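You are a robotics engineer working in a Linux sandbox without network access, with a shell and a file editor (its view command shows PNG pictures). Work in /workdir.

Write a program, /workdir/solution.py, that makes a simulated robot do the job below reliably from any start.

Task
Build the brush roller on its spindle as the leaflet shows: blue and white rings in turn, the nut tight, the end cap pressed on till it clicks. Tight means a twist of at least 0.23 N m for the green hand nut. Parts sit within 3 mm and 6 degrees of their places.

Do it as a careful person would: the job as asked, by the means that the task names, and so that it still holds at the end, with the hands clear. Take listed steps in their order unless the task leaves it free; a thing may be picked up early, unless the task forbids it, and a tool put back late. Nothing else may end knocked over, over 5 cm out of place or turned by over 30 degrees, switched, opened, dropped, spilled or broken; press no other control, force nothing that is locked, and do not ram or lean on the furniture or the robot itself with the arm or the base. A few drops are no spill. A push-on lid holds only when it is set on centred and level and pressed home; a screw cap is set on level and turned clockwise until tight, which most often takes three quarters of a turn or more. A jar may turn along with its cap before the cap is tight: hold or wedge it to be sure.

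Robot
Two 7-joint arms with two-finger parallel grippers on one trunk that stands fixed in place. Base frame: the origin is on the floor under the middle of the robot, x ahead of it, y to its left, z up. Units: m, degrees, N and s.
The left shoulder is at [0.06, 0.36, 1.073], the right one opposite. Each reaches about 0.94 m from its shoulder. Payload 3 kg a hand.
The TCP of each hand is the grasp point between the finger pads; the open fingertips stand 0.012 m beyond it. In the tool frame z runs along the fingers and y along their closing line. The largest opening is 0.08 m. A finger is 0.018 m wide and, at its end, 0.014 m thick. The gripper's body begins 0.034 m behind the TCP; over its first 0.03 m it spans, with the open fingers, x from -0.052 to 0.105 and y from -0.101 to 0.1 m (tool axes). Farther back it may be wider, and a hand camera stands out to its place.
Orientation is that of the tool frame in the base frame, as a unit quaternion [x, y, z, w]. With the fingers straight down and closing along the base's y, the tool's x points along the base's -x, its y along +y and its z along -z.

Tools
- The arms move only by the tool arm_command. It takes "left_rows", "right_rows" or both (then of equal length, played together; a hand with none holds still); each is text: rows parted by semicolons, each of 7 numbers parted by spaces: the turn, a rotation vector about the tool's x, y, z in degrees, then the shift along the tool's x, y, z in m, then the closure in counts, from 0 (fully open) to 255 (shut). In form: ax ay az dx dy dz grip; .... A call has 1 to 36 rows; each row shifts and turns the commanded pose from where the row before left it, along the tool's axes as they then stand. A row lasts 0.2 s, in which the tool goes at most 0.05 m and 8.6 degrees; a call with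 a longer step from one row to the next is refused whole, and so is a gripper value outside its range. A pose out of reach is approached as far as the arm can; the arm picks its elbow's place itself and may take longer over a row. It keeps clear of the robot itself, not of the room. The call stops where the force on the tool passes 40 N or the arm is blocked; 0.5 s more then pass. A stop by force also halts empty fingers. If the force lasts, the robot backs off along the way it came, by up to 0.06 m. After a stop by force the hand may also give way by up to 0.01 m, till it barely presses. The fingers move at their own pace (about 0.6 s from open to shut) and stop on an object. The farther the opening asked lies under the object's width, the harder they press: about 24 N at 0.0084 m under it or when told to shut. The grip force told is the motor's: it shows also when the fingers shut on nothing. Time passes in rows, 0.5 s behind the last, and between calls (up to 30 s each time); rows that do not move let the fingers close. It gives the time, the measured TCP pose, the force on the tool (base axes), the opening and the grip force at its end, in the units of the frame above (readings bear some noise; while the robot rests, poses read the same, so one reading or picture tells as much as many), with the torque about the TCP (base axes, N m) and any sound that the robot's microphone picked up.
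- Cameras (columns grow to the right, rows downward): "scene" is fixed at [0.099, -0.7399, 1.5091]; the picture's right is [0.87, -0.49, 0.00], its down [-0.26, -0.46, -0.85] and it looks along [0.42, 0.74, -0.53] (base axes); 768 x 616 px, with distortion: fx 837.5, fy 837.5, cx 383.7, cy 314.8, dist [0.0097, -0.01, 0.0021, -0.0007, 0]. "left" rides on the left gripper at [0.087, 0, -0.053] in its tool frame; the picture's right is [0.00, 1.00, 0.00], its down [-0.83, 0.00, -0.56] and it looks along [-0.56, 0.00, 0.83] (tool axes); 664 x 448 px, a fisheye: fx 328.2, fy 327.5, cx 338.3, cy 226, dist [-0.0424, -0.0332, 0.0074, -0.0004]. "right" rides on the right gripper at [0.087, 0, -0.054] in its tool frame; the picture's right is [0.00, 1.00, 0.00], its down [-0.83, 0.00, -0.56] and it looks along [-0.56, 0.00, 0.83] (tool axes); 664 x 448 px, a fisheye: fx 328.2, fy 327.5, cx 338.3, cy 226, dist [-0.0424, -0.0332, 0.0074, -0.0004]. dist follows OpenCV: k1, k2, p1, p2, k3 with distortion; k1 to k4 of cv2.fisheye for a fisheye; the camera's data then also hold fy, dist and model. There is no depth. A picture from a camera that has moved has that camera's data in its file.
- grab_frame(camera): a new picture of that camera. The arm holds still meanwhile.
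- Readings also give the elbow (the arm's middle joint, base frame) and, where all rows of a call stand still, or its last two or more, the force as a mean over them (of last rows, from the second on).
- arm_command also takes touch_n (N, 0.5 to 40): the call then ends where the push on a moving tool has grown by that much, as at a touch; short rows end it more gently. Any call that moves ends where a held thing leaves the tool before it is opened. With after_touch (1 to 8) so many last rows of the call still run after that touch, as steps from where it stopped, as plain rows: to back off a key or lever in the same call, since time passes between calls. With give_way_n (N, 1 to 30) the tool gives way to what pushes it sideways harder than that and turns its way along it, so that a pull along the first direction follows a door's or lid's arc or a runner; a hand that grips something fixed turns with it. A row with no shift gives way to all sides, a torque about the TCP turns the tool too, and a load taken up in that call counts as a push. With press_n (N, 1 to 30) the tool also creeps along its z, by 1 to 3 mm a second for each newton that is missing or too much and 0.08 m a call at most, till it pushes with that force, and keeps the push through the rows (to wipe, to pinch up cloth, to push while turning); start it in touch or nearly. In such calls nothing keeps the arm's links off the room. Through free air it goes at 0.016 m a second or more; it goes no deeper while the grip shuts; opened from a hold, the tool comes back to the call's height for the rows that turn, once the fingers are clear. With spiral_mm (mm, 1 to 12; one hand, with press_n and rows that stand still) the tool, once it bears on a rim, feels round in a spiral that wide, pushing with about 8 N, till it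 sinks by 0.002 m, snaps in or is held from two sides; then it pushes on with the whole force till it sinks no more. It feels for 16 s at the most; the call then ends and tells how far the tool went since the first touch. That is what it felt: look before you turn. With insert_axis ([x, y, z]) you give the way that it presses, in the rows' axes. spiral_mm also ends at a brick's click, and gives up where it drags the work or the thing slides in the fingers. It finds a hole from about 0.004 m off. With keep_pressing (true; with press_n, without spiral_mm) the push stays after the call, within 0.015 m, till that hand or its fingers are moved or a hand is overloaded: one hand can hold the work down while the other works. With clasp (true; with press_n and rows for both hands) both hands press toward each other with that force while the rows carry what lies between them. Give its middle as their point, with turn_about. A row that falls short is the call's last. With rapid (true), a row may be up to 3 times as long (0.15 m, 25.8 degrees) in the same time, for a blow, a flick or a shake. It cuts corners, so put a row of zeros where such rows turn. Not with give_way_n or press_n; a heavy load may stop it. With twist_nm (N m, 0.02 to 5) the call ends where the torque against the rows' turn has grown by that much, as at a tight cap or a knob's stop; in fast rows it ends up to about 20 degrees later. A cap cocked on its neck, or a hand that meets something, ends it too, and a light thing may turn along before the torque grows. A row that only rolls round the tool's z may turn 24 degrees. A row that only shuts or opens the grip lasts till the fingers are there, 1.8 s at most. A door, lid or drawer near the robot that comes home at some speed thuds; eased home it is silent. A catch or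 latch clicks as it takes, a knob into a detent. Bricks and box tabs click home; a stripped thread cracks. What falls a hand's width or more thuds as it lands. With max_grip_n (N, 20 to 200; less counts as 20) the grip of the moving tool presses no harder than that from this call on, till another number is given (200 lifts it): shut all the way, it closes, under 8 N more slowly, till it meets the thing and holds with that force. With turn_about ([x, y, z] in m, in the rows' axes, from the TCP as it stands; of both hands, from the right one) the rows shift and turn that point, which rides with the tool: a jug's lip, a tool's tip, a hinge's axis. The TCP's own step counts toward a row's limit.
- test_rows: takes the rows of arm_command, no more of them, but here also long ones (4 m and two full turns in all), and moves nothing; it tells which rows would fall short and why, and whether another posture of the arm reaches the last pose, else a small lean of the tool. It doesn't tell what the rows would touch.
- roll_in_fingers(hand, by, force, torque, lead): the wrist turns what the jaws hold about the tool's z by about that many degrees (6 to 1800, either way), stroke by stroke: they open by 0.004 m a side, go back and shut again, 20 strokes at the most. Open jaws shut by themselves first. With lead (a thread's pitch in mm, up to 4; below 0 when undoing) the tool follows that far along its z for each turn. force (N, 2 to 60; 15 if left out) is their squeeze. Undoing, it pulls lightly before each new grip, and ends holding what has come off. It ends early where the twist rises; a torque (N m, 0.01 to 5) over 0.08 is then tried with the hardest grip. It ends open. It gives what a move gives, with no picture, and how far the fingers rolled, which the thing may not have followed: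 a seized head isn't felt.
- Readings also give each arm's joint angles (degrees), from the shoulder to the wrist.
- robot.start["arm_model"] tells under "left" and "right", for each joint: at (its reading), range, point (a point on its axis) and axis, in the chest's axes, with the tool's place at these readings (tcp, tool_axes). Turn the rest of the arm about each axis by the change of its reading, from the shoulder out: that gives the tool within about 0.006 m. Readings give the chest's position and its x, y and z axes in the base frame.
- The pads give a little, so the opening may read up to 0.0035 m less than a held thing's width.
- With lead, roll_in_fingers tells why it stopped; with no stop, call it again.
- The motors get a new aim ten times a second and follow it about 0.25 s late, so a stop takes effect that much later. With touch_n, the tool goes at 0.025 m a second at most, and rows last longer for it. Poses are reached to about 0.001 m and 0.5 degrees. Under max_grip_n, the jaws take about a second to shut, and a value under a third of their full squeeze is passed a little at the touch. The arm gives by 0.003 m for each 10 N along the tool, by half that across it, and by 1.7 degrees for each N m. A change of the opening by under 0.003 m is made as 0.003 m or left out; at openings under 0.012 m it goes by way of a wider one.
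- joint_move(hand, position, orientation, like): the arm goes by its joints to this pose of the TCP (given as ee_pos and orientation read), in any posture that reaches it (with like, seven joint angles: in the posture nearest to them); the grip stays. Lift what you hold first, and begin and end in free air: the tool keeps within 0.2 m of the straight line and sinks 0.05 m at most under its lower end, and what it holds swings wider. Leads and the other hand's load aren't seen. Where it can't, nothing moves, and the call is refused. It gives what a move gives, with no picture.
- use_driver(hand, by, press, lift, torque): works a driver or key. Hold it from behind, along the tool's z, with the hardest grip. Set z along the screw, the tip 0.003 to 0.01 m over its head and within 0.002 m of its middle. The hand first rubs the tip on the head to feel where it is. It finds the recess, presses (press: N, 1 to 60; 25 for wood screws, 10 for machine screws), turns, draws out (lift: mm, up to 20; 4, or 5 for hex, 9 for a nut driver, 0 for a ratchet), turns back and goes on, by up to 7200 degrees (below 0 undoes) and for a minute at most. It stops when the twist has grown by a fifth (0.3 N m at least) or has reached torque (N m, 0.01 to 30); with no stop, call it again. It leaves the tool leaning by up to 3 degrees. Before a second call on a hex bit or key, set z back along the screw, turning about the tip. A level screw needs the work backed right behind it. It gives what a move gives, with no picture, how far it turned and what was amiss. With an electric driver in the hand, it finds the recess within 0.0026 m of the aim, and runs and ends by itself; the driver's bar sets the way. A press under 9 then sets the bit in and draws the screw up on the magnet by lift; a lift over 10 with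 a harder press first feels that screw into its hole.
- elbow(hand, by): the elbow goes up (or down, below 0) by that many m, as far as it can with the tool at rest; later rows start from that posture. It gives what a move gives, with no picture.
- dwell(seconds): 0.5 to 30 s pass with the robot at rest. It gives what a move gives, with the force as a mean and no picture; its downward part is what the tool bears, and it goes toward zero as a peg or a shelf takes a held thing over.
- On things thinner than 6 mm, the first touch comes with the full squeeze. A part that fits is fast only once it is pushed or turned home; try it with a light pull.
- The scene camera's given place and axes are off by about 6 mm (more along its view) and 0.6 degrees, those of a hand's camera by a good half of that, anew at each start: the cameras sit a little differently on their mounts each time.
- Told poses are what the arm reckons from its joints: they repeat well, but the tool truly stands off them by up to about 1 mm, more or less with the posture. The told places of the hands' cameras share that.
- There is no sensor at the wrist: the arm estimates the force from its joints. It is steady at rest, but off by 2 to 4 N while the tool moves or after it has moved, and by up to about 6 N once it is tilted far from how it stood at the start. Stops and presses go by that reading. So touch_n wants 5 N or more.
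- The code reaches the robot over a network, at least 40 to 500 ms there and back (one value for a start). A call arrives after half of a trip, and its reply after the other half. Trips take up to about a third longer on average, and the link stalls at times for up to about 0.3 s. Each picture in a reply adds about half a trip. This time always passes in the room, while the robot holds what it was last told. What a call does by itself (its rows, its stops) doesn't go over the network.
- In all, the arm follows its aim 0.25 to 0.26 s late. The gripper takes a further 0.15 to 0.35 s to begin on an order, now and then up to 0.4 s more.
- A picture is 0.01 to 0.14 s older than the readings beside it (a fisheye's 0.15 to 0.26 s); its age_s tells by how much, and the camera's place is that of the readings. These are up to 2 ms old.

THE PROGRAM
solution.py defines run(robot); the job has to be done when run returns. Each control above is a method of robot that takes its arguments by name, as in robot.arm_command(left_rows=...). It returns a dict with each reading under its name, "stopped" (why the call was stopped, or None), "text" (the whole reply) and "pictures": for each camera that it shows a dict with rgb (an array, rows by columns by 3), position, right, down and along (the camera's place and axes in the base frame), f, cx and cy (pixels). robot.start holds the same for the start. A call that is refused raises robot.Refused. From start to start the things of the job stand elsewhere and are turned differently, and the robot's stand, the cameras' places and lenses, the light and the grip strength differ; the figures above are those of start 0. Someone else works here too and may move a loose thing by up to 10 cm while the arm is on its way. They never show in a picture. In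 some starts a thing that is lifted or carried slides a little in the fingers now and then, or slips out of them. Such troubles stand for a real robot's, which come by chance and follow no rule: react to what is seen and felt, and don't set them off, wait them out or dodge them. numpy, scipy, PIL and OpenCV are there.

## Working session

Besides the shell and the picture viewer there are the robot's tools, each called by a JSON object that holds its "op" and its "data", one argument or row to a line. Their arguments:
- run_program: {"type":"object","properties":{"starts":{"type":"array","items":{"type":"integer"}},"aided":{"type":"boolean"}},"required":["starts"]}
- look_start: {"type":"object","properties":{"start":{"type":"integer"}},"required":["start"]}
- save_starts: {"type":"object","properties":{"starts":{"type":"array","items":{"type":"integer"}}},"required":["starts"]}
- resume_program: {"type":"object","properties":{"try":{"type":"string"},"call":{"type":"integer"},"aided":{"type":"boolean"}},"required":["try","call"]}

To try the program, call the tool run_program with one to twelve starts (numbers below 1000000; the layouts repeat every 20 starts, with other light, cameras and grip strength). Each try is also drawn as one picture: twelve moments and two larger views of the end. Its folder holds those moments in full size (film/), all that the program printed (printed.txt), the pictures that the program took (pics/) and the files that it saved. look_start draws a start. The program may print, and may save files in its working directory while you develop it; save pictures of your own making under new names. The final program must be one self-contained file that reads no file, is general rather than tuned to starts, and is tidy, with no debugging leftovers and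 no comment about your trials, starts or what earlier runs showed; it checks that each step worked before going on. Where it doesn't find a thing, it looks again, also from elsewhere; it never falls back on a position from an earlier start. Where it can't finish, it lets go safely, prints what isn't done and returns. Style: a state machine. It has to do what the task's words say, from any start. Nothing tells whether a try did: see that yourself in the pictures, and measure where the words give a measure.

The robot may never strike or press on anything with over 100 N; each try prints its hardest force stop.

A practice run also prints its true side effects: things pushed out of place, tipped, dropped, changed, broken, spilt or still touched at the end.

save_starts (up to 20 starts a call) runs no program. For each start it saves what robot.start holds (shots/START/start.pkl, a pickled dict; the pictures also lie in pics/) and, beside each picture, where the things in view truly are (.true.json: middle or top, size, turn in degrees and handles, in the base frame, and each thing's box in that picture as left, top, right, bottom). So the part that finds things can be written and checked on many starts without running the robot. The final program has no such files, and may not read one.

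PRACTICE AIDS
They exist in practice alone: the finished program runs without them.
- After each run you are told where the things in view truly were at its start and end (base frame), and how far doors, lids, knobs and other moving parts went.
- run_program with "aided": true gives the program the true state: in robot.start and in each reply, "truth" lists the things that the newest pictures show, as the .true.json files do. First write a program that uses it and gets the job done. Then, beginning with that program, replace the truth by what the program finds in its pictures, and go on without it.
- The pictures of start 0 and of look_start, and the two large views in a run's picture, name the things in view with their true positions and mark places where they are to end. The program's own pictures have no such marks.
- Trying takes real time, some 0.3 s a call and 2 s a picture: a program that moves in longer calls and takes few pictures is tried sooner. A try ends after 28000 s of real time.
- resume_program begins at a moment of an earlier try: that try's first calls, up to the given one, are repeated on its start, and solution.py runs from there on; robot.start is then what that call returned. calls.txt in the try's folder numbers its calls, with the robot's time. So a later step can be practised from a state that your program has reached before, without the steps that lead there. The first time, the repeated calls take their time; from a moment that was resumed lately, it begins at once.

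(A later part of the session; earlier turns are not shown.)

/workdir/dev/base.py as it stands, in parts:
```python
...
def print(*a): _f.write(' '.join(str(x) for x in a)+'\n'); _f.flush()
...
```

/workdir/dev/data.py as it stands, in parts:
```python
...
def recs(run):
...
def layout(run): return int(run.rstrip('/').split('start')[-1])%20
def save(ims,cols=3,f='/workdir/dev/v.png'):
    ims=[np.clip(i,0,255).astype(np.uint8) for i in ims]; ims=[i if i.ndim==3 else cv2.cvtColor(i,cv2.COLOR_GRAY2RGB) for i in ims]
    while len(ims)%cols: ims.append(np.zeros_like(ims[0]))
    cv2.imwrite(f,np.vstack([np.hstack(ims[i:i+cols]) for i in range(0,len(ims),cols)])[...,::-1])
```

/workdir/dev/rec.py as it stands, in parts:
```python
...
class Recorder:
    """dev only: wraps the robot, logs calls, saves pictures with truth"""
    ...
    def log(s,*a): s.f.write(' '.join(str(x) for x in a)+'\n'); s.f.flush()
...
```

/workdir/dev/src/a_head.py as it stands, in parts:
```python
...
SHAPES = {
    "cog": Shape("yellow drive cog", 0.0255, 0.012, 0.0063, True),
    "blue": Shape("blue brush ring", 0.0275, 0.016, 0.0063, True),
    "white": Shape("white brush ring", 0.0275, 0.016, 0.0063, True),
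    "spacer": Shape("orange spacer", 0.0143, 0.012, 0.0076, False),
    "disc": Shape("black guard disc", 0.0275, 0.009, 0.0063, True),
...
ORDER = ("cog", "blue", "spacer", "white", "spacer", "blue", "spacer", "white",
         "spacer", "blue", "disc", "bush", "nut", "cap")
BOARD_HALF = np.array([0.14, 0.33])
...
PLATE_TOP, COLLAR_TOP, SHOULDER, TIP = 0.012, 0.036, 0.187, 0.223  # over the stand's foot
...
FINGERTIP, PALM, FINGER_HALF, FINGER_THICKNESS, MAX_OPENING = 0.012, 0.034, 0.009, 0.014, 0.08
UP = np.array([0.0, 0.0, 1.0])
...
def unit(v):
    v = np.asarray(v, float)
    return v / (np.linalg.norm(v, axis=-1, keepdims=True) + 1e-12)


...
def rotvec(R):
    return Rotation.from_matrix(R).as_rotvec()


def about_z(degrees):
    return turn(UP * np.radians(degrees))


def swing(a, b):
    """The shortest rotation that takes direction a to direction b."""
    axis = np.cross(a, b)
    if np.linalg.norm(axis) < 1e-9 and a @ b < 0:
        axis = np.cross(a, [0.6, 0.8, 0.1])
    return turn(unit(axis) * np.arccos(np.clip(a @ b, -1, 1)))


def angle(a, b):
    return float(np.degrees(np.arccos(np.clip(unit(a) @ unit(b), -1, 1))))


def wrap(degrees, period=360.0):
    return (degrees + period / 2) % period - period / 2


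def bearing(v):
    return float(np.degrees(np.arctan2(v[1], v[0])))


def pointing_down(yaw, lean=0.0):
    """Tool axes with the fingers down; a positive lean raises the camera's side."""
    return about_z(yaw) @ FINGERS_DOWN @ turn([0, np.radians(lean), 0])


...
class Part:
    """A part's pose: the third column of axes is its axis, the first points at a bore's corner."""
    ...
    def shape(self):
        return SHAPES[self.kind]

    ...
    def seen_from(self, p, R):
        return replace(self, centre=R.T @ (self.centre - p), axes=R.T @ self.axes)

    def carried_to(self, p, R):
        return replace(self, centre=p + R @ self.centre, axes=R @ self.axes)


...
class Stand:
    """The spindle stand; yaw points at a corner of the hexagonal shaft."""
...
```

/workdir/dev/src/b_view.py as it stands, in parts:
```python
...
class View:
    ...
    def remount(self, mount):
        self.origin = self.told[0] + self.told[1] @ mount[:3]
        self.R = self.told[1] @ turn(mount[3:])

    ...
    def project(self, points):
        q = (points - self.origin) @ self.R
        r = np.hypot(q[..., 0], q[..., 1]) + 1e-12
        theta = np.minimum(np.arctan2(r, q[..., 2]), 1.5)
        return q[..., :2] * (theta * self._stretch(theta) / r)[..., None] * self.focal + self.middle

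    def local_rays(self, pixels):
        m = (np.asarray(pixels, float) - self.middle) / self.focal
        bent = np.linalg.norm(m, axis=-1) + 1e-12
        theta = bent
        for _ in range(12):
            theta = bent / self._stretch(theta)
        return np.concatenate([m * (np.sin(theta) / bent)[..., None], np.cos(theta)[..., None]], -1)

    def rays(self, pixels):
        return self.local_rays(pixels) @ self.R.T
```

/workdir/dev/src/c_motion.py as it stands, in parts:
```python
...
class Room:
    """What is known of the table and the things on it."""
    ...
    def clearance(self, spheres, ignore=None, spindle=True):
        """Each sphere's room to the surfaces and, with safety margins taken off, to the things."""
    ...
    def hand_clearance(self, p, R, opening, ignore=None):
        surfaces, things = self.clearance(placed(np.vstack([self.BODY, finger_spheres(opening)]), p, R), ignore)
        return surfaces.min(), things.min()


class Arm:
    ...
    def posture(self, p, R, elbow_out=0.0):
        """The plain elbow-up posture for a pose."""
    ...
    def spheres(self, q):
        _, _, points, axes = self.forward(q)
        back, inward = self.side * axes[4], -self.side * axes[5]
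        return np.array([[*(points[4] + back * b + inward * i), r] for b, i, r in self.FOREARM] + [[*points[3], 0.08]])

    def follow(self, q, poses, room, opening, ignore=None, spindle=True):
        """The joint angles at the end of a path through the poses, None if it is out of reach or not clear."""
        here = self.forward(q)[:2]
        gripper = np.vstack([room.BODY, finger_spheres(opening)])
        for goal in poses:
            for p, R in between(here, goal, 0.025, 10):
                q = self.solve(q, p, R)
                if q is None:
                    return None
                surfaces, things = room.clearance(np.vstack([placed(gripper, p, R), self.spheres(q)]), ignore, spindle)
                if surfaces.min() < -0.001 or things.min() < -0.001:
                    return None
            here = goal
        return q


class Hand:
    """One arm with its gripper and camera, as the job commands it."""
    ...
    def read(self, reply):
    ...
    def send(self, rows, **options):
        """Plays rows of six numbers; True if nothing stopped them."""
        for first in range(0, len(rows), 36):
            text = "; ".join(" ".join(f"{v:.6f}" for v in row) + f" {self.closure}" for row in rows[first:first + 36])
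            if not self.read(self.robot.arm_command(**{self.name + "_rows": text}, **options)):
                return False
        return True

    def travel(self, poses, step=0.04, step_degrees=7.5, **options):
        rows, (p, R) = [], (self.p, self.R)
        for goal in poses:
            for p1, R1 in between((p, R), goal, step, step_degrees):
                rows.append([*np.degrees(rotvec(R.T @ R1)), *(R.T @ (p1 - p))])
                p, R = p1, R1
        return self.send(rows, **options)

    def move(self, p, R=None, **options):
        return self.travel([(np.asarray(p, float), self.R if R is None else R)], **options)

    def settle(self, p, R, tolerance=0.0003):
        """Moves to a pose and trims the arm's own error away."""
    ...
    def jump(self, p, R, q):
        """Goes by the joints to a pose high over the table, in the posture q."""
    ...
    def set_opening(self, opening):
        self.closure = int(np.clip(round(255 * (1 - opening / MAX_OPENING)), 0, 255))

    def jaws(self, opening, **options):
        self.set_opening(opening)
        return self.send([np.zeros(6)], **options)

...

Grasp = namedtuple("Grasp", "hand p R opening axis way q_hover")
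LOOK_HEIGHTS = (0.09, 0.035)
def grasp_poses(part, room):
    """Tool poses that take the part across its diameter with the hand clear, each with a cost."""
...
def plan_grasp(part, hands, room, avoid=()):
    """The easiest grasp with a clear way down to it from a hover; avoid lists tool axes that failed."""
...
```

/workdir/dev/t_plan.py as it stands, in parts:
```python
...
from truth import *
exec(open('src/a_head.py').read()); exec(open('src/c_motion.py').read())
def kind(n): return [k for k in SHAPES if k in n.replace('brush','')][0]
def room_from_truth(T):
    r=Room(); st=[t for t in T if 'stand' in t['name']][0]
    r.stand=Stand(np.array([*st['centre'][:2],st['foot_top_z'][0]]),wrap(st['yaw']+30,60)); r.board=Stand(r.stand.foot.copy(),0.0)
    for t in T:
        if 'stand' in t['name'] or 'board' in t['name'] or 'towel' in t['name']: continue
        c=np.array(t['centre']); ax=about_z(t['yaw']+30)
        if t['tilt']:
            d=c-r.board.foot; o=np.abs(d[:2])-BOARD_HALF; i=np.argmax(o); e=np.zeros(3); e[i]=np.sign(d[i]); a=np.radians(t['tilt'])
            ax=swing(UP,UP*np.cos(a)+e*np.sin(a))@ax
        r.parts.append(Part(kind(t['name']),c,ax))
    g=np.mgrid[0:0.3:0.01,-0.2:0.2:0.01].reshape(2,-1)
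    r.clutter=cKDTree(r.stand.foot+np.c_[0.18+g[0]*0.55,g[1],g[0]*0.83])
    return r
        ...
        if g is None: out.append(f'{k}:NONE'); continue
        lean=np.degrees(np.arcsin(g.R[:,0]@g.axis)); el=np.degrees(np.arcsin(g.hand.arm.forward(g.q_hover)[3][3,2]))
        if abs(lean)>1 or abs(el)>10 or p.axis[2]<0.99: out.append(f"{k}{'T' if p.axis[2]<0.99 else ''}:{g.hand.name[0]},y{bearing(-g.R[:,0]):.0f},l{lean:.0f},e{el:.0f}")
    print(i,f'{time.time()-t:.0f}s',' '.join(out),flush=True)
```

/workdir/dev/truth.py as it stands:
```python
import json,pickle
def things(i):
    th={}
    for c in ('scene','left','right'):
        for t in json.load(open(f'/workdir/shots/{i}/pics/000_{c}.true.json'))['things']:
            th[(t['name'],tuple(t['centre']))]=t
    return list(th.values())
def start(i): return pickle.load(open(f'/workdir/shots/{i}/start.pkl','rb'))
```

View /workdir/dev/v.png

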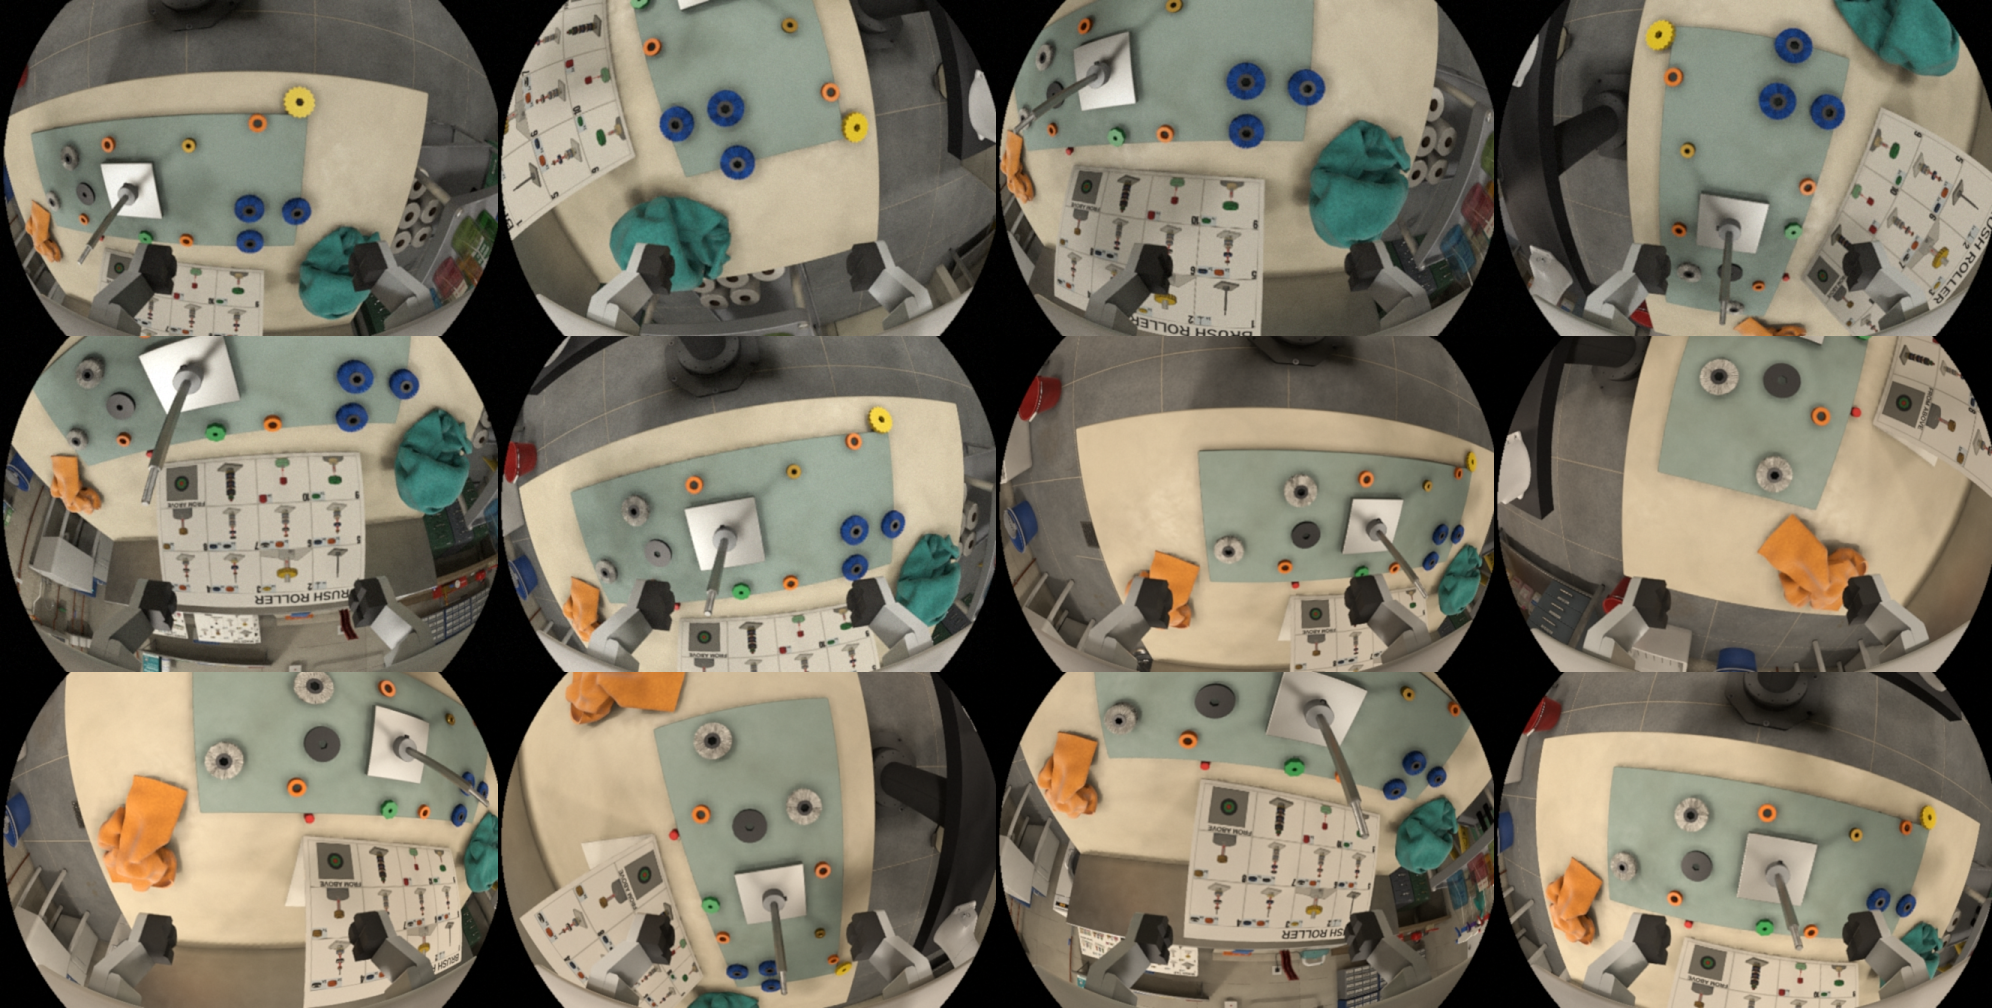

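```bash
cd /workdir/dev; cat >> src/b_view.py <<'E'
    def sees(self, points):
        """Which points fall in the picture, clear of the gripper's own fingers and body."""
        u, v = np.moveaxis(self.project(points), -1, 0)
        rows, columns = self.rgb.shape[:2]
        inside = (u > 2) & (u < columns - 3) & (v > 2) & (v < rows - 3)
        return inside & self.is_open(unit(points - self.origin))

    def is_open(self, rays):
        """Which rays lie within the lens's circle and pass the gripper."""
        p, R = self.tool
        d, o = rays @ R, (self.origin - p) @ R
        free = rays @ self.R[:, 2] > np.cos(np.radians(53))
        for x in (-FINGER_HALF - 0.003, FINGER_HALF + 0.003):
            at = o + d * ((x - o[0]) / np.minimum(d[..., 0], -1e-6))[..., None]
            out, z = np.abs(at[..., 1]) - self.opening / 2, at[..., 2]
            finger = (z < FINGERTIP + 0.004) & (out > -0.003) & (out < FINGER_THICKNESS + 0.004 + 0.8 * np.maximum(0, -z))
            free &= ~finger & (z > -PALM + 0.008)
        return free

    def open_mask(self):
        rows, columns = self.rgb.shape[:2]
        return self.is_open(self.rays(np.mgrid[0:columns, 0:rows].T))


# ---------------------------------------------------------------- calibrating the cameras

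def matched_rays(views):
    """Features seen in two views: the views' numbers and the two rays in the cameras' axes."""
    sift, matcher = cv2.SIFT_create(contrastThreshold=0.02, enable_precise_upscale=True), cv2.BFMatcher()
    features = []
    for view in views:
        grey = cv2.cvtColor(view.rgb, cv2.COLOR_RGB2GRAY)
        keys, marks = sift.detectAndCompute(grey, cv2.erode(view.open_mask().astype(np.uint8), np.ones((7, 7))))
        features.append((view.local_rays(np.array([key.pt for key in keys]).reshape(-1, 2)), marks))
    pairs = []
    for a, (rays_a, marks_a) in enumerate(features):
        for b, (rays_b, marks_b) in enumerate(features[:a]):
            if min(len(rays_a), len(rays_b)) < 10:
                continue
            normal = unit(np.cross(views[b].origin - views[a].origin, rays_a @ views[a].R.T))
            allowed = np.abs(normal @ views[b].R @ rays_b.T) < 0.04
            for best in matcher.knnMatch(marks_a, marks_b, k=2, mask=allowed.astype(np.uint8)):
                if len(best) == 2 and best[0].distance < min(0.7 * best[1].distance, 260):
                    pairs.append([a, b, *rays_a[best[0].queryIdx], *rays_b[best[0].trainIdx]])
    return np.array(pairs).reshape(-1, 8)


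def triangulate(views, pairs):
    """Where the paired rays meet, by what angle they miss each other, and the angle between them."""
    origins, axes = np.array([v.origin for v in views]), np.array([v.R for v in views])
    a, b = pairs[:, 0].astype(int), pairs[:, 1].astype(int)
    da, db = np.einsum("nij,nj->ni", axes[a], pairs[:, 2:5]), np.einsum("nij,nj->ni", axes[b], pairs[:, 5:8])
    base, normal = origins[b] - origins[a], np.cross(da, db)
    spread = np.linalg.norm(normal, axis=1) + 1e-9
    depth = np.sum(np.cross(base, db) * normal, 1) / spread ** 2
    lever = np.hypot(np.linalg.norm(np.cross(base, da), axis=1), np.linalg.norm(np.cross(base, db), axis=1))
    return origins[a] + da * depth[:, None], np.sum(base * normal, 1) / lever, np.where(depth > 0.05, spread, 0)


def calibrate(views):
    """Finds how a hand's camera truly sits on its mount; also gives the points that it saw."""
    pairs = matched_rays(views)
    pairs = pairs[triangulate(views, pairs)[2] > 0.03]
    usual = np.array([0.003] * 3 + [0.005] * 3)

    def misses(mount):
        for view in views:
            view.remount(mount)
        return np.r_[triangulate(views, pairs)[1] / 0.001, 0.5 * mount / usual]

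    mount = np.zeros(6)
    for scale in (6.0, 2.0, 0.8):
        mount = least_squares(misses, mount, loss="cauchy", f_scale=scale, x_scale=usual).x
    fits = np.abs(misses(mount)[:-6]) < 1.5
    points, _, spread = triangulate(views, pairs)
    return mount, points[fits & (spread > 0.2)]


E
cat > t_cal.py <<'E'
from data import *
import matplotlib
E
cat > t_cal.py <<'E'
from data import *
ims=[];pl=[]
for run in sorted(glob.glob('../runs/006_*')):
    R=recs(run); st=[t for t in things(layout(run)) if 'stand' in t['name']][0]['centre']; P=[]
    for h in ('left','right'):
        V=[view(r) for r in R if r['tag']=='survey' and r['hand']==h]
        t=time.time(); m,pts=calibrate(V); P.append(pts)
        pairs=matched_rays(V); e=triangulate(V,pairs)[1]
        print(run[-7:],h,(m[:3]*1000).round(2),np.degrees(m[3:]).round(2),len(pairs),len(pts),'med',(np.median(np.abs(e))*328).round(2),f'{time.time()-t:.1f}s')
        v=V[2]; p,Rt=v.tool
        g=np.mgrid[-0.012:0.022:0.0001,0.03:0.06:0.0001]
        for s in (-1,1):
            X=p+np.stack([np.full(g[0].shape,0.009),s*g[1],-g[0]+0.006],-1)@Rt.T; u=v.project(X).astype(np.float32)
            im=cv2.remap(v.rgb,u[...,0],u[...,1],cv2.INTER_CUBIC).astype(float)**0.6*14; im[::2,100]=(255,0,0); im[60,::2]=(255,0,0); im[240,::2]=(255,0,0)
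            ims.append(cv2.resize(im,None,fx=0.8,fy=0.8,interpolation=cv2.INTER_AREA))
    P=np.vstack(P)-[st[0],st[1],0.75]
    top=np.full((544,480,3),255,np.uint8)
    for p in P:
        if p[2]>-0.05:
            col=(0,0,0) if p[2]<0.025 else (255,0,0)
            cv2.circle(top,(int(240-p[1]*450),int(250-p[0]*450)),1,col,-1); cv2.circle(top,(int(160+p[0]*600),int(530-p[2]*600)),1,col,-1)
    pl.append(top)
    L=P[(P[:,0]>0.15)&(P[:,0]<0.45)&(np.abs(P[:,1])<0.25)&(P[:,2]>0.01)]
    f=least_squares(lambda x:L[:,0]-x[0]-x[1]*L[:,1]-x[2]*L[:,2],[0.2,0,0.5],loss='cauchy',f_scale=0.003); inl=np.abs(f.fun)<0.004
    print('   leaflet',f.x,L[inl].min(0),L[inl].max(0))
save(ims,8); a=cv2.imread('v.png'); cv2.imwrite('v.png',np.vstack([a,np.hstack(pl)[...,::-1]]))
E
python3 t_cal.py
```

```text
start20 left [ 1.44 -1.67 -3.34] [-0.12 -0.22  0.15] 1785 561 med 0.47 1.2s
start20 right [ 2.71 -0.5   6.36] [-0.4  -0.15 -0.06] 1400 261 med 0.98 1.0s
   leaflet [0.2101 0.1524 0.582 ] [ 0.1863 -0.2257  0.0101] [0.3318 0.187  0.2013]
start26 left [ 1.92  0.65 -8.45] [-0.27  0.12  0.02] 1116 291 med 0.87 1.1s
start26 right [ 0.14  1.8  -5.81] [-0.07  0.26  0.39] 1678 679 med 0.41 1.1s
   leaflet [ 0.192 -0.061  0.583] [ 0.1874 -0.2463  0.0101] [0.3276 0.1427 0.2247]
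start31 left [-4.81 -2.07  3.18] [ 0.17  0.39 -0.1 ] 2044 652 med 0.38 1.1s
start31 right [-4.15 -0.67  2.94] [0.15 0.19 0.08] 1421 415 med 0.43 1.0s
   leaflet [0.2026 0.0744 0.5822] [ 0.1971 -0.1427  0.0101] [0.3381 0.2498 0.216 ]
start37 left [1.75 2.63 0.68] [ 0.13 -0.25 -0.31] 1486 422 med 0.62 1.0s
start37 right [-0.76 -2.69  5.53] [-0.11 -0.34 -0.25] 1706 355 med 0.58 1.0s
   leaflet [0.2177 0.2364 0.5991] [ 0.1926 -0.2437  0.0107] [0.3442 0.1578 0.2112]
```

View /workdir/dev/v.png

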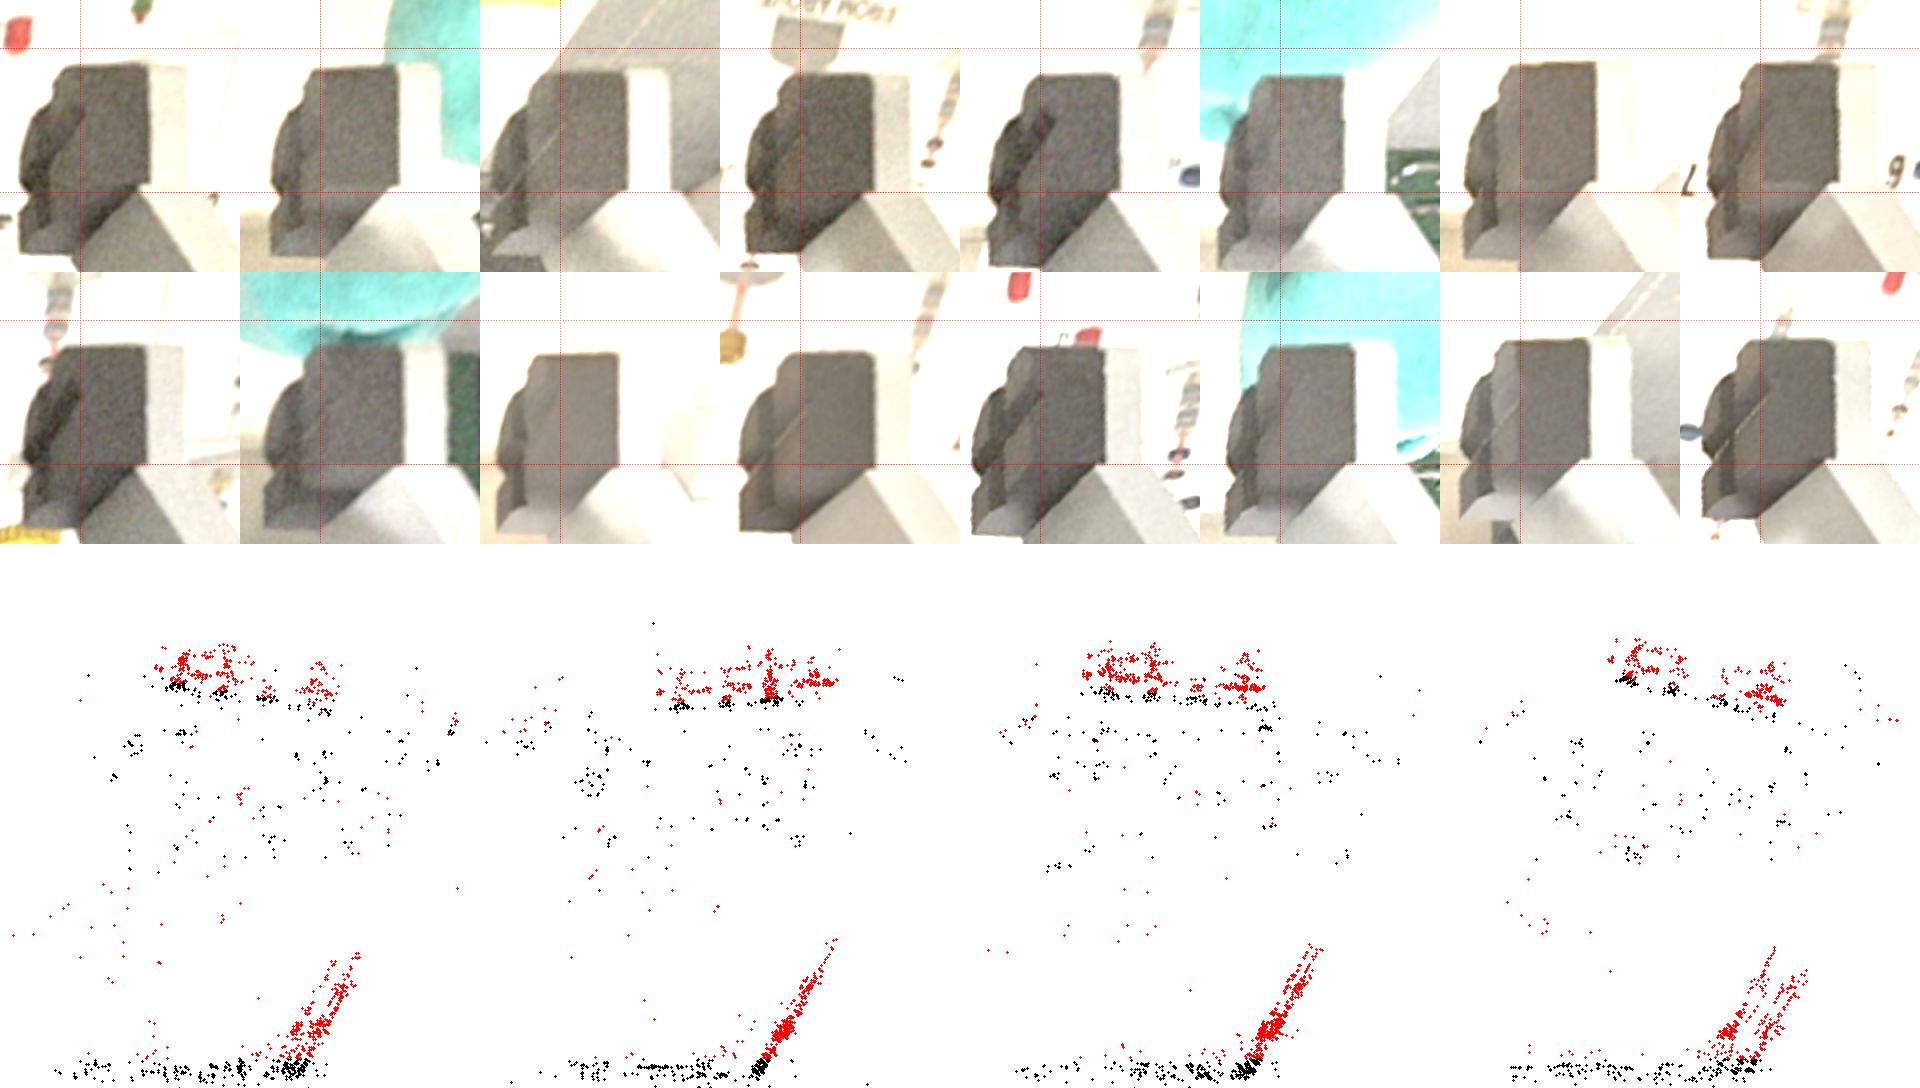

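```bash
cd /workdir/dev
cat > t_hard.py <<'E'
from t_plan import *
class Rb: pass
for i,k,lf in ((0,'spacer',(0.21,0.152)),(6,'white',(0.192,-0.061)),(11,'nut',(0.2026,0.074)),(17,'cap',(0.2177,0.236))):
    rb=Rb(); rb.start=start(i); hands=[Hand(rb,'left'),Hand(rb,'right')]; r=room_from_truth(things(i))
    g=np.mgrid[-0.01:0.27:0.008,-0.22:0.22:0.008].reshape(2,-1); r.clutter=cKDTree(r.stand.foot+np.c_[lf[0]+lf[1]*g[1]+g[0]*0.582,g[1],g[0]])
    p=min((p for p in r.parts if p.kind==k),key=lambda p:np.linalg.norm(p.centre-r.stand.foot-[0.12,0,0]))
    r.parts=[p]; r.stack=0.09 if i in(0,6) else 0.186
    axis,poses=grasp_poses(p,r); res=[]
    for c,yaw,pp,R,op in poses:
        for h in hands:
            for e in (-60,-40,0,20,38,50,60,70,80):
                q=h.arm.posture(pp,R,e)
                if q is None: continue
                res.append((round(r.clearance(h.arm.spheres(q))[1].min(),3),h.name[0],yaw,round(np.degrees(np.arcsin(R[:,0]@axis))),e,round(r.hand_clearance(pp,R,op,p)[1],3),round(np.degrees(q[3]))))
    res.sort(reverse=True); print(i,k,len(poses),len(res),sum(x[0]>0 for x in res)); print('  ',[tuple(float(v) if not isinstance(v,str) else v for v in x) for x in res[:6]])
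    g=plan_grasp(p,hands,r); print('  plan',g is not None)
E
python3 t_hard.py
```

```text
0 spacer 95 268 0
   [(0.0, 'l', -170.0, 20.0, -60.0, 0.001, 68.0), (-0.007, 'l', 20.0, -15.0, -60.0, 0.005, 61.0), (-0.009, 'l', -170.0, 20.0, -40.0, 0.001, 70.0), (-0.01, 'l', 10.0, -15.0, -60.0, 0.011, 63.0), (-0.014, 'l', -150.0, 10.0, -60.0, 0.001, 53.0), (-0.016, 'l', 20.0, -15.0, -40.0, 0.005, 63.0)]
  plan False
6 white 58 476 0
   [(-0.008, 'r', -50.0, 20.0, -40.0, 0.002, 43.0), (-0.012, 'r', -50.0, 20.0, 70.0, 0.002, 44.0), (-0.012, 'r', -50.0, 20.0, -60.0, 0.002, 43.0), (-0.013, 'r', -140.0, 10.0, 70.0, 0.001, 70.0), (-0.013, 'r', -150.0, 10.0, 70.0, 0.003, 71.0), (-0.014, 'r', -50.0, 20.0, 60.0, 0.002, 45.0)]
  plan False
11 nut 67 399 0
   [(-0.001, 'l', 50.0, 20.0, 0.0, 0.001, 42.0), (-0.004, 'l', 50.0, 20.0, -40.0, 0.001, 39.0), (-0.005, 'l', 50.0, 20.0, 60.0, 0.001, 41.0), (-0.006, 'l', 50.0, 20.0, 50.0, 0.001, 42.0), (-0.006, 'l', 50.0, 20.0, 38.0, 0.001, 42.0), (-0.006, 'l', 50.0, 20.0, 20.0, 0.001, 43.0)]
  plan False
17 cap 85 44 16
   [(0.053, 'r', -90.0, 40.0, 50.0, 0.002, 45.0), (0.048, 'r', -90.0, 40.0, 38.0, 0.002, 45.0), (0.043, 'r', -90.0, 40.0, 20.0, 0.002, 44.0), (0.041, 'r', -90.0, 40.0, 0.0, 0.002, 42.0), (0.04, 'r', -90.0, 40.0, -40.0, 0.002, 40.0), (0.04, 'r', -90.0, 40.0, -60.0, 0.002, 41.0)]
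  plan True
```

```bash
cd /workdir/dev; cat > t_hard.py <<'E'
from t_plan import *
from scipy.optimize import minimize
class Rb: pass
rb=Rb(); rb.start=start(5); h=Hand(rb,'left'); r=room_from_truth(things(5))
for e in (0,5,10):
    q=h.arm.posture(np.array([0.7687,0.1748,0.7964]),pointing_down(-19.7),e); print('contact case',e,(r.clearance(h.arm.spheres(q))[1][:6]+0.014).round(3))
rng=np.random.default_rng(0)
for i,k,lf in ((0,'spacer',(0.21,0.152)),(6,'white',(0.192,-0.061)),(11,'nut',(0.2026,0.074))):
    rb=Rb(); rb.start=start(i); hands=[Hand(rb,'left'),Hand(rb,'right')]; r=room_from_truth(things(i))
    g=np.mgrid[-0.01:0.27:0.005,-0.22:0.22:0.005].reshape(2,-1); r.clutter=cKDTree(r.stand.foot+np.c_[lf[0]+lf[1]*g[1]+g[0]*0.582,g[1],g[0]])
    part=min((p for p in r.parts if p.kind==k),key=lambda p:np.linalg.norm(p.centre-r.stand.foot-[0.12,0,0]))
    r.parts=[part]; r.stack=0.036; sh=part.shape
    def ev(x,h,slide):
        yaw,lean,dy,e=x; dy=np.clip(dy,-1,1)*(0.037-sh.radius)*slide
        R=pointing_down(yaw,lean); pad=part.centre-R[:,2]*0.008+R[:,1]*dy
        th=(pad+R[:,2]*FINGERTIP-part.centre)[2]+sh.height/2-FINGER_HALF*abs(np.sin(np.radians(lean)))
        p=pad+UP*(0.0015-th); s,t=r.hand_clearance(p,R,2*(sh.radius+0.003+abs(dy)),part)
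        if s<0: return -0.1+s
        if t<-0.015: return t-0.03
        q=h.arm.posture(p,R,e)
        if q is None: return -0.2
        return min(t,r.clearance(h.arm.spheres(q))[1].min())
    for h in hands:
      for slide in (0,1):
        X=np.c_[rng.uniform(-180,180,2500),rng.uniform(-20,55,2500),rng.uniform(-1,1,2500),rng.uniform(-70,70,2500)]
        v=np.array([ev(x,h,slide) for x in X]); out=[]
        for j in np.argsort(-v)[:5]:
            o=minimize(lambda x:-ev(x,h,slide),X[j],method='Nelder-Mead',options=dict(maxfev=150,initial_simplex=np.vstack([X[j],X[j]+np.diag([8,5,0.4,12])])))
            out.append((round(-o.fun*1000,1),*o.x.round(1)))
        out.sort(reverse=True); print(i,k,h.name,'slide',slide,[[float(a) for a in o] for o in out[:3]],flush=True)
E
time python3 t_hard.py
```

```text
contact case 0 [ 0.063  0.026 -0.008  0.029  0.069  0.108]
contact case 5 [ 0.068  0.03  -0.005  0.034  0.074  0.114]
contact case 10 [ 0.073  0.035 -0.001  0.039  0.08   0.12 ]
0 spacer left slide 0 [[6.6, -114.2, 27.3, 0.6, -16.4], [6.6, -114.2, 27.3, 0.2, 26.0], [6.6, -114.2, 27.3, -0.0, 3.6]]
0 spacer left slide 1 [[14.4, -154.7, 18.6, 2.9, -68.9], [11.0, -133.9, 28.3, 0.9, -64.4], [11.0, -134.0, 28.3, 0.9, -29.9]]
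0 spacer right slide 0 [[-0.7, -124.1, 34.5, -0.7, 54.4], [-1.6, -104.4, 38.5, 2.0, 12.1], [-1.6, -104.4, 38.4, 0.7, 3.8]]
0 spacer right slide 1 [[11.1, -162.2, 21.4, 2.5, -7.2], [11.0, -157.3, 21.8, 1.0, 3.0], [10.1, -138.1, 32.7, 1.3, 40.7]]
6 white left slide 0 [[0.2, -39.3, -13.7, 0.6, 73.4], [0.2, -39.3, -13.7, -0.5, 73.4], [-0.9, 56.6, 25.3, 0.4, 62.6]]
6 white left slide 1 [[4.1, 145.1, 14.2, -1.3, 72.7], [4.0, -34.8, -14.3, 1.3, 64.6], [3.9, -34.8, -14.4, 1.0, 62.3]]
6 white right slide 0 [[0.8, -47.8, 24.0, 0.3, -3.3], [0.8, -47.8, 24.0, -0.8, -3.2], [0.5, -48.0, 24.3, -1.1, 64.4]]
6 white right slide 1 [[4.6, -146.1, 14.0, 1.3, 64.2], [4.6, -146.1, 14.0, 1.2, 64.3], [4.6, -146.1, 14.0, 1.1, 69.0]]
11 nut left slide 0 [[5.4, 144.8, 17.0, 1.3, 68.4], [5.4, 144.8, 17.0, -1.1, 68.3], [0.3, 95.6, 35.0, 0.7, -37.6]]
11 nut left slide 1 [[13.8, 39.6, 24.3, 1.1, 62.2], [13.5, 151.6, 17.5, -1.2, 62.5], [13.4, -28.4, -17.5, 1.3, 62.5]]
11 nut right slide 0 [[3.4, -141.4, 18.1, 0.1, 71.0], [3.4, -141.4, 18.1, -0.1, 63.6], [3.3, 38.6, -18.1, -0.7, 63.6]]
11 nut right slide 1 [[11.0, 31.9, -18.7, -1.6, 69.9], [11.0, -148.1, 18.7, 1.2, 69.2], [2.1, -62.7, 27.8, -0.6, 34.7]]
real	0m42.965s
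user	0m43.019s
sys	0m0.064s
```

```bash
cd /workdir/dev; python3 - <<'E'
s=open('src/c_motion.py').read()
s=s[:s.index('Grasp = namedtuple')]
s=s.replace("def follow(self, q, poses, room, opening, ignore=None, spindle=True):","def follow(self, q, poses, room, opening, ignore=None, spindle=True, margin=0.0):")
s=s.replace("things.min() < -0.001:","things.min() < margin - 0.001:")
s+='''Grasp = namedtuple("Grasp", "hand p R opening way q_hover cost")
Search = namedtuple("Search", "yaw_step leans offsets elbows margin")
PLAIN = Search(10, (0, -8, 10, -15, 20, 30, 40), (0,), (0, 20, 38), 0.0)
WIDE = Search(6, range(-20, 45, 4), (0, -0.5, 0.5, -1, 1), (0, 20, 38, 55, 68, -30, -50, -65), 0.0)
SEARCHES = (PLAIN, WIDE, WIDE._replace(margin=-0.005))
NEAR_LOOK, FAR_LOOK = 0.035, 0.09


def grasp_poses(part, room, search):
    """Tool poses that take the part across its diameter with the hand clear, each with a cost."""
    shape = part.shape
    axis = part.axis if part.axis[2] > 0 else -part.axis
    tilt = swing(UP, axis)
    for lean in search.leans:
        for yaw in range(-180, 180, search.yaw_step):
            R = tilt @ pointing_down(yaw, lean)
            pad = part.centre - R[:, 2] * (FINGERTIP - 0.004)
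            tip_height = shape.height / 2 + 0.004 * R[:, 2] @ axis - FINGER_HALF * abs(np.sin(np.radians(lean)))
            for offset in search.offsets:
                aside = offset * (MAX_OPENING / 2 - 0.004 - shape.radius)
                for play, rise in ((0.008, 0.0015), (0.004, 0.0015), (0.008, 0.003), (0.004, 0.0045)):
                    p = pad + axis * (rise - tip_height) + R[:, 1] * aside
                    opening = min(MAX_OPENING, 2 * (shape.radius + play + abs(aside)))
                    surfaces, things = room.hand_clearance(p, R, opening, part)
                    if surfaces > 0.0005 and things > search.margin:
                        cost = (abs(lean) / (6 if lean < 0 else 10) + angle(-R[:, 2], UP) / 15 + 500 * (0.008 - play)
                                + 700 * (rise - 0.0015) + 200 * max(0, 0.012 - things) + 100 * abs(aside))
                        yield cost, p, R, opening
                        break
                    if things < search.margin - 0.007:
                        break


def way_down(hand, part, room, p, R, opening, q, margin):
    """The hover and the two looking poses over a grasp, with the posture at the hover; None if not clear."""
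    axis = part.axis if part.axis[2] > 0 else -part.axis
    near = p + unit(axis + UP) * NEAR_LOOK
    way = [(near, R), (near + UP * (FAR_LOOK - NEAR_LOOK), R)]
    q = hand.arm.follow(q, way, room, opening, part, margin=margin)
    for pull_in in (0.0, 0.04, 0.08) if q is not None else ():
        hover = near + pull_in * unit((hand.arm.shoulder - p) * [1, 1, 0])
        hover[2] = room.safe_height
        q_hover = hand.arm.follow(q, [(hover, R)], room, opening, part, margin=margin)
        if q_hover is not None:
            return [(hover, R)] + way[::-1], q_hover
    return None


def plan_grasp(part, hands, room, avoid=(), searches=SEARCHES):
    """The easiest grasp with a clear way down to it; avoid lists tool axes that have failed."""
    for search in searches:
        options = []
        for cost, p, R, opening in grasp_poses(part, room, search):
            cost += sum(3 for other in avoid if np.degrees(np.linalg.norm(rotvec(other.T @ R))) < 25)
            for hand in hands:
                across = max(0, -hand.arm.side * (part.centre[1] - room.stand.foot[1]))
                twist = abs(wrap(bearing(-R[:, 0]) - bearing(p - hand.arm.shoulder)))
                options += [(cost + 15 * across + twist / 90 + abs(elbow) / 25, hand, p, R, opening, elbow)
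                            for elbow in search.elbows]
        options.sort(key=lambda option: option[0])
        for cost, hand, p, R, opening, elbow in options[:8000]:
            q = hand.arm.posture(p, R, elbow)
            if q is not None and room.clearance(hand.arm.spheres(q))[1].min() > search.margin:
                found = way_down(hand, part, room, p, R, opening, q, search.margin)
                if found:
                    return Grasp(hand, p, R, opening, *found, cost)
    return None


'''
open('src/c_motion.py','w').write(s)
s=open('t_plan.py').read()
s=s.replace("0.18+g[0]*0.55","0.192+g[0]*0.5").replace("g[0]*0.83","g[0]*0.86").replace("g.R[:,0]@g.axis","g.R[:,0]@p.axis").replace("e{el:.0f}\"","e{el:.0f},c{g.cost:.0f}\"").replace("if abs(lean)>1 or abs(el)>10 or p.axis[2]<0.99","if g.cost>5")
open('t_plan.py','w').write(s)
E
python3 t_plan.py
cat > e5.py <<'E'
def kind(n): return [k for k in SHAPES if k in n.replace('brush','')][0]
def part_from(t,r):
    c=np.array(t['centre']); ax=about_z(t['yaw']+30)
    if t['tilt']:
        d=c-r.board.foot; o=np.abs(d[:2])-BOARD_HALF; i=np.argmax(o); e=np.zeros(3); e[i]=np.sign(d[i]); a=np.radians(t['tilt'])
        ax=swing(UP,UP*np.cos(a)+e*np.sin(a))@ax
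    return Part(kind(t['name']),c,ax)
def run(robot):
    robot=Recorder(robot)
    hands=[Hand(robot,'left'),Hand(robot,'right')]
    park=lambda h:(np.array([0.42,0.47*h.arm.side,1.1]),pointing_down(0))
    def look(h,tag):
        robot.tag=tag; h.send([np.zeros(6)]); return h.look()
    for h in hands: h.move(h.p*[1,1,0]+[0,0,1.1]); h.move(*park(h))
    r=Room(); T=robot.start['truth']; st=[t for t in T if 'stand' in t['name']][0]
    r.stand=Stand(np.array([*st['centre'][:2],st['foot_top_z'][0]]),wrap(st['yaw']+30,60)); r.board=Stand(r.stand.foot.copy(),0.0)
    P=[]
    for h in hands:
        s=h.arm.side; V=[]
        for x,y,z,yaw,lean in ((0.50,0.24,1.08,0,10),(0.64,0.26,1.06,75,10),(0.68,0.24,1.06,0,0),(0.64,0.2,1.06,-80,10),(0.60,0.10,1.06,-10,-25),(0.56,0.06,1.08,-10,20)):
            h.move(np.array([x,0.035+y*s,z]),pointing_down(yaw*s,lean)); V.append(look(h,'survey'))
        h.mount,pts=calibrate(V); P.append(pts)
        h.move(*park(h))
    P=np.vstack(P)-r.stand.foot; L=P[(P[:,0]>0.15)&(P[:,0]<0.45)&(np.abs(P[:,1])<0.25)&(P[:,2]>0.01)]
    lf=least_squares(lambda x:L[:,0]-x[0]-x[1]*L[:,1]-x[2]*L[:,2],[0.2,0,0.5],loss='cauchy',f_scale=0.003).x
    g=np.mgrid[-0.01:0.27:0.008,-0.26:0.26:0.008].reshape(2,-1); r.clutter=cKDTree(r.stand.foot+np.c_[lf[0]+lf[1]*g[1]+g[0]*lf[2],g[1],g[0]])
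    def loose(T): return [part_from(t,r) for t in T if 'tilt' in t and 'stand' not in t['name'] and 'board' not in t['name'] and np.hypot(*(np.array(t['centre'])-r.stand.foot)[:2])>0.01]
    r.parts=loose(T); cur=None
    for i,k in enumerate(ORDER):
      for attempt in range(3):
        part=[p for p in r.parts if p.kind==k][0]; sh=part.shape
        g=plan_grasp(part,hands,r); h=g.hand
        robot.log(f'===== {i} {k}',part.centre,h.name,round(g.cost,1))
        if cur and cur is not h: cur.move(*park(cur))
        cur=h
        h.jump(*g.way[0],g.q_hover); robot.log('   dq',np.degrees(h.q-g.q_hover).round())
        h.set_opening(g.opening); look(h,f'{i} {k} hover'); moved=False
        for name,pose in zip(('far','near'),g.way[1:]):
            h.move(*pose); look(h,f'{i} {k} {name}')
            now=min((p for p in loose(robot.truth) if p.kind==k),key=lambda p:np.linalg.norm(p.centre-part.centre),default=part)
            if np.linalg.norm(now.centre-part.centre)>0.003:
                robot.log('MOVED',name,part.centre,now.centre); r.parts[r.parts.index(part)]=now; moved=True; h.move(*g.way[0]); break
        if moved: continue
        h.move(g.p,g.R,step=0.005,touch_n=7); look(h,f'{i} {k} open')
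        held=part.seen_from(h.p,h.R); held.centre[1]=0
        h.jaws(0); look(h,f'{i} {k} shut')
        h.travel(g.way[::-1]); look(h,f'{i} {k} lifted'); r.parts.remove(part)
        if h.width<sh.radius: 
            robot.log('LOST'); look(h,f'{i} {k} lost'); r.parts+= [p for p in loose(robot.truth) if all(np.linalg.norm(p.centre-o.centre)>0.005 for o in r.parts)]; continue
        R0=swing(h.R@held.axis,UP)@h.R; tip=r.stand.at(TIP); best=None
        for a in range(-180,180,60):
            R=about_z(a+wrap(r.stand.yaw-bearing(R0@held.axes[:,0]),60))@R0
            at=lambda gap,R=R: tip+UP*(gap+sh.height/2)-R@held.centre
            c=abs(wrap(bearing(-R[:,0])-bearing(tip-h.arm.shoulder)))
            if (best is None or c<best[0]) and h.arm.follow(h.q,[(at(0.06),R),(at(0.035)+R[:,1]*0.05,R),(at(0.035)-R[:,1]*0.05,R),(at(0),R),(at(-0.045),R)],r,h.width,spindle=False) is not None: best=(c,R,at)
        _,R,at=best
        h.move(at(0.06),R)
        for s in (1,-1): h.move(at(0.035)+R[:,1]*0.05*s,R); look(h,f'{i} {k} stud')
        h.move(at(0.035),R); look(h,f'{i} {k} above')
        now=[t for t in robot.truth if k in t['name'].replace('brush','') and t['centre'][2]>tip[2]]
        robot.log('   in hand',[(np.round(np.array(t['centre'])-held.carried_to(h.p,h.R).centre,4),t['yaw'],t['tilt']) for t in now])
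        if h.width<sh.radius: 
            robot.log('LOST'); r.parts+= [p for p in loose(robot.truth) if all(np.linalg.norm(p.centre-o.centre)>0.005 for o in r.parts)]; continue
        if now and np.linalg.norm(np.array(now[0]['centre'])-held.carried_to(h.p,h.R).centre)>0.002: held.centre=h.R.T@(np.array(now[0]['centre'])-h.p)
        h.settle(at(0.004),R); look(h,f'{i} {k} tip')
        down=(R.T@-UP).tolist()
        if k=='cap':
            h.move(at(-0.002),R,step=0.003,touch_n=6); h.send([np.zeros(6)]*3,press_n=25,spiral_mm=3,insert_axis=down)
        else:
            depth={'bush':0.03,'nut':0.016}.get(k,0.043)
            if not h.move(at(-depth),R,step=0.005,touch_n=6):
                robot.log('   stopped at',(h.p-at(0))[2].round(4)); h.send([np.zeros(6)]*3,press_n=8,spiral_mm=3,insert_axis=down); h.move(h.p*[1,1,0]+at(-depth)*[0,0,1],R,step=0.005,touch_n=6)
        look(h,f'{i} {k} down')
        h.jaws(2*sh.radius+0.016); h.move(h.p*[1,1,0]+UP*(tip[2]+0.04)); look(h,f'{i} {k} check')
        if k=='nut':
            R=pointing_down(bearing(tip-h.arm.shoulder)); h.move(tip+UP*0.09); h.jump(tip+UP*0.09,R,h.arm.posture(tip+UP*0.05,R))
            h.move(tip+UP*0.03,R); look(h,f'{i} {k} check'); h.settle(tip-UP*0.005,R)
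            for j in range(5):
                h.read(robot.roll_in_fingers(hand=h.name,by=1800,force=20,torque=0.3,lead=1.25))
                if h.stopped: break
            h.set_opening(0.055); h.move(h.p*[1,1,0]+UP*(tip[2]+0.04)); look(h,f'{i} {k} check')
        robot.log('   truth',[(t['centre'],t['yaw']) for t in robot.truth if (k in t['name'].replace('brush','') or 'stand' in t['name']) and np.hypot(*(np.array(t['centre'])-r.stand.foot)[:2])<0.02][-2:])
        h.move(h.p*[1,1,0]+UP*r.safe_height); r.stack=min(SHOULDER,r.stack+sh.height)
        break
    cur.move(*park(cur))
E
cat src/a_head.py src/b_view.py src/c_motion.py rec.py e5.py > ../solution.py
```

```text
0 10s spacer:NONE
1 2s cap:r,y20,l-15,e38,c6
2 2s cap:r,y-180,l20,e1,c6
3 2s 
4 1s 
5 1s 
6 11s white:r,y-48,l24,e-1,c7
7 1s cap:l,y50,l30,e-0,c8
8 1s 
9 1s cap:r,y-180,l30,e8,c11
10 1s 
11 7s nut:l,y42,l24,e1,c8 cap:r,y-180,l30,e8,c11
12 2s 
13 1s 
14 1s 
15 1s 
16 2s 
17 1s cap:r,y-90,l30,e-2,c9
18 1s 
19 2s spacer:l,y-10,l-15,e-38,c5 nut:r,y-170,l20,e21,c7 cap:r,y-180,l30,e5,c7
```

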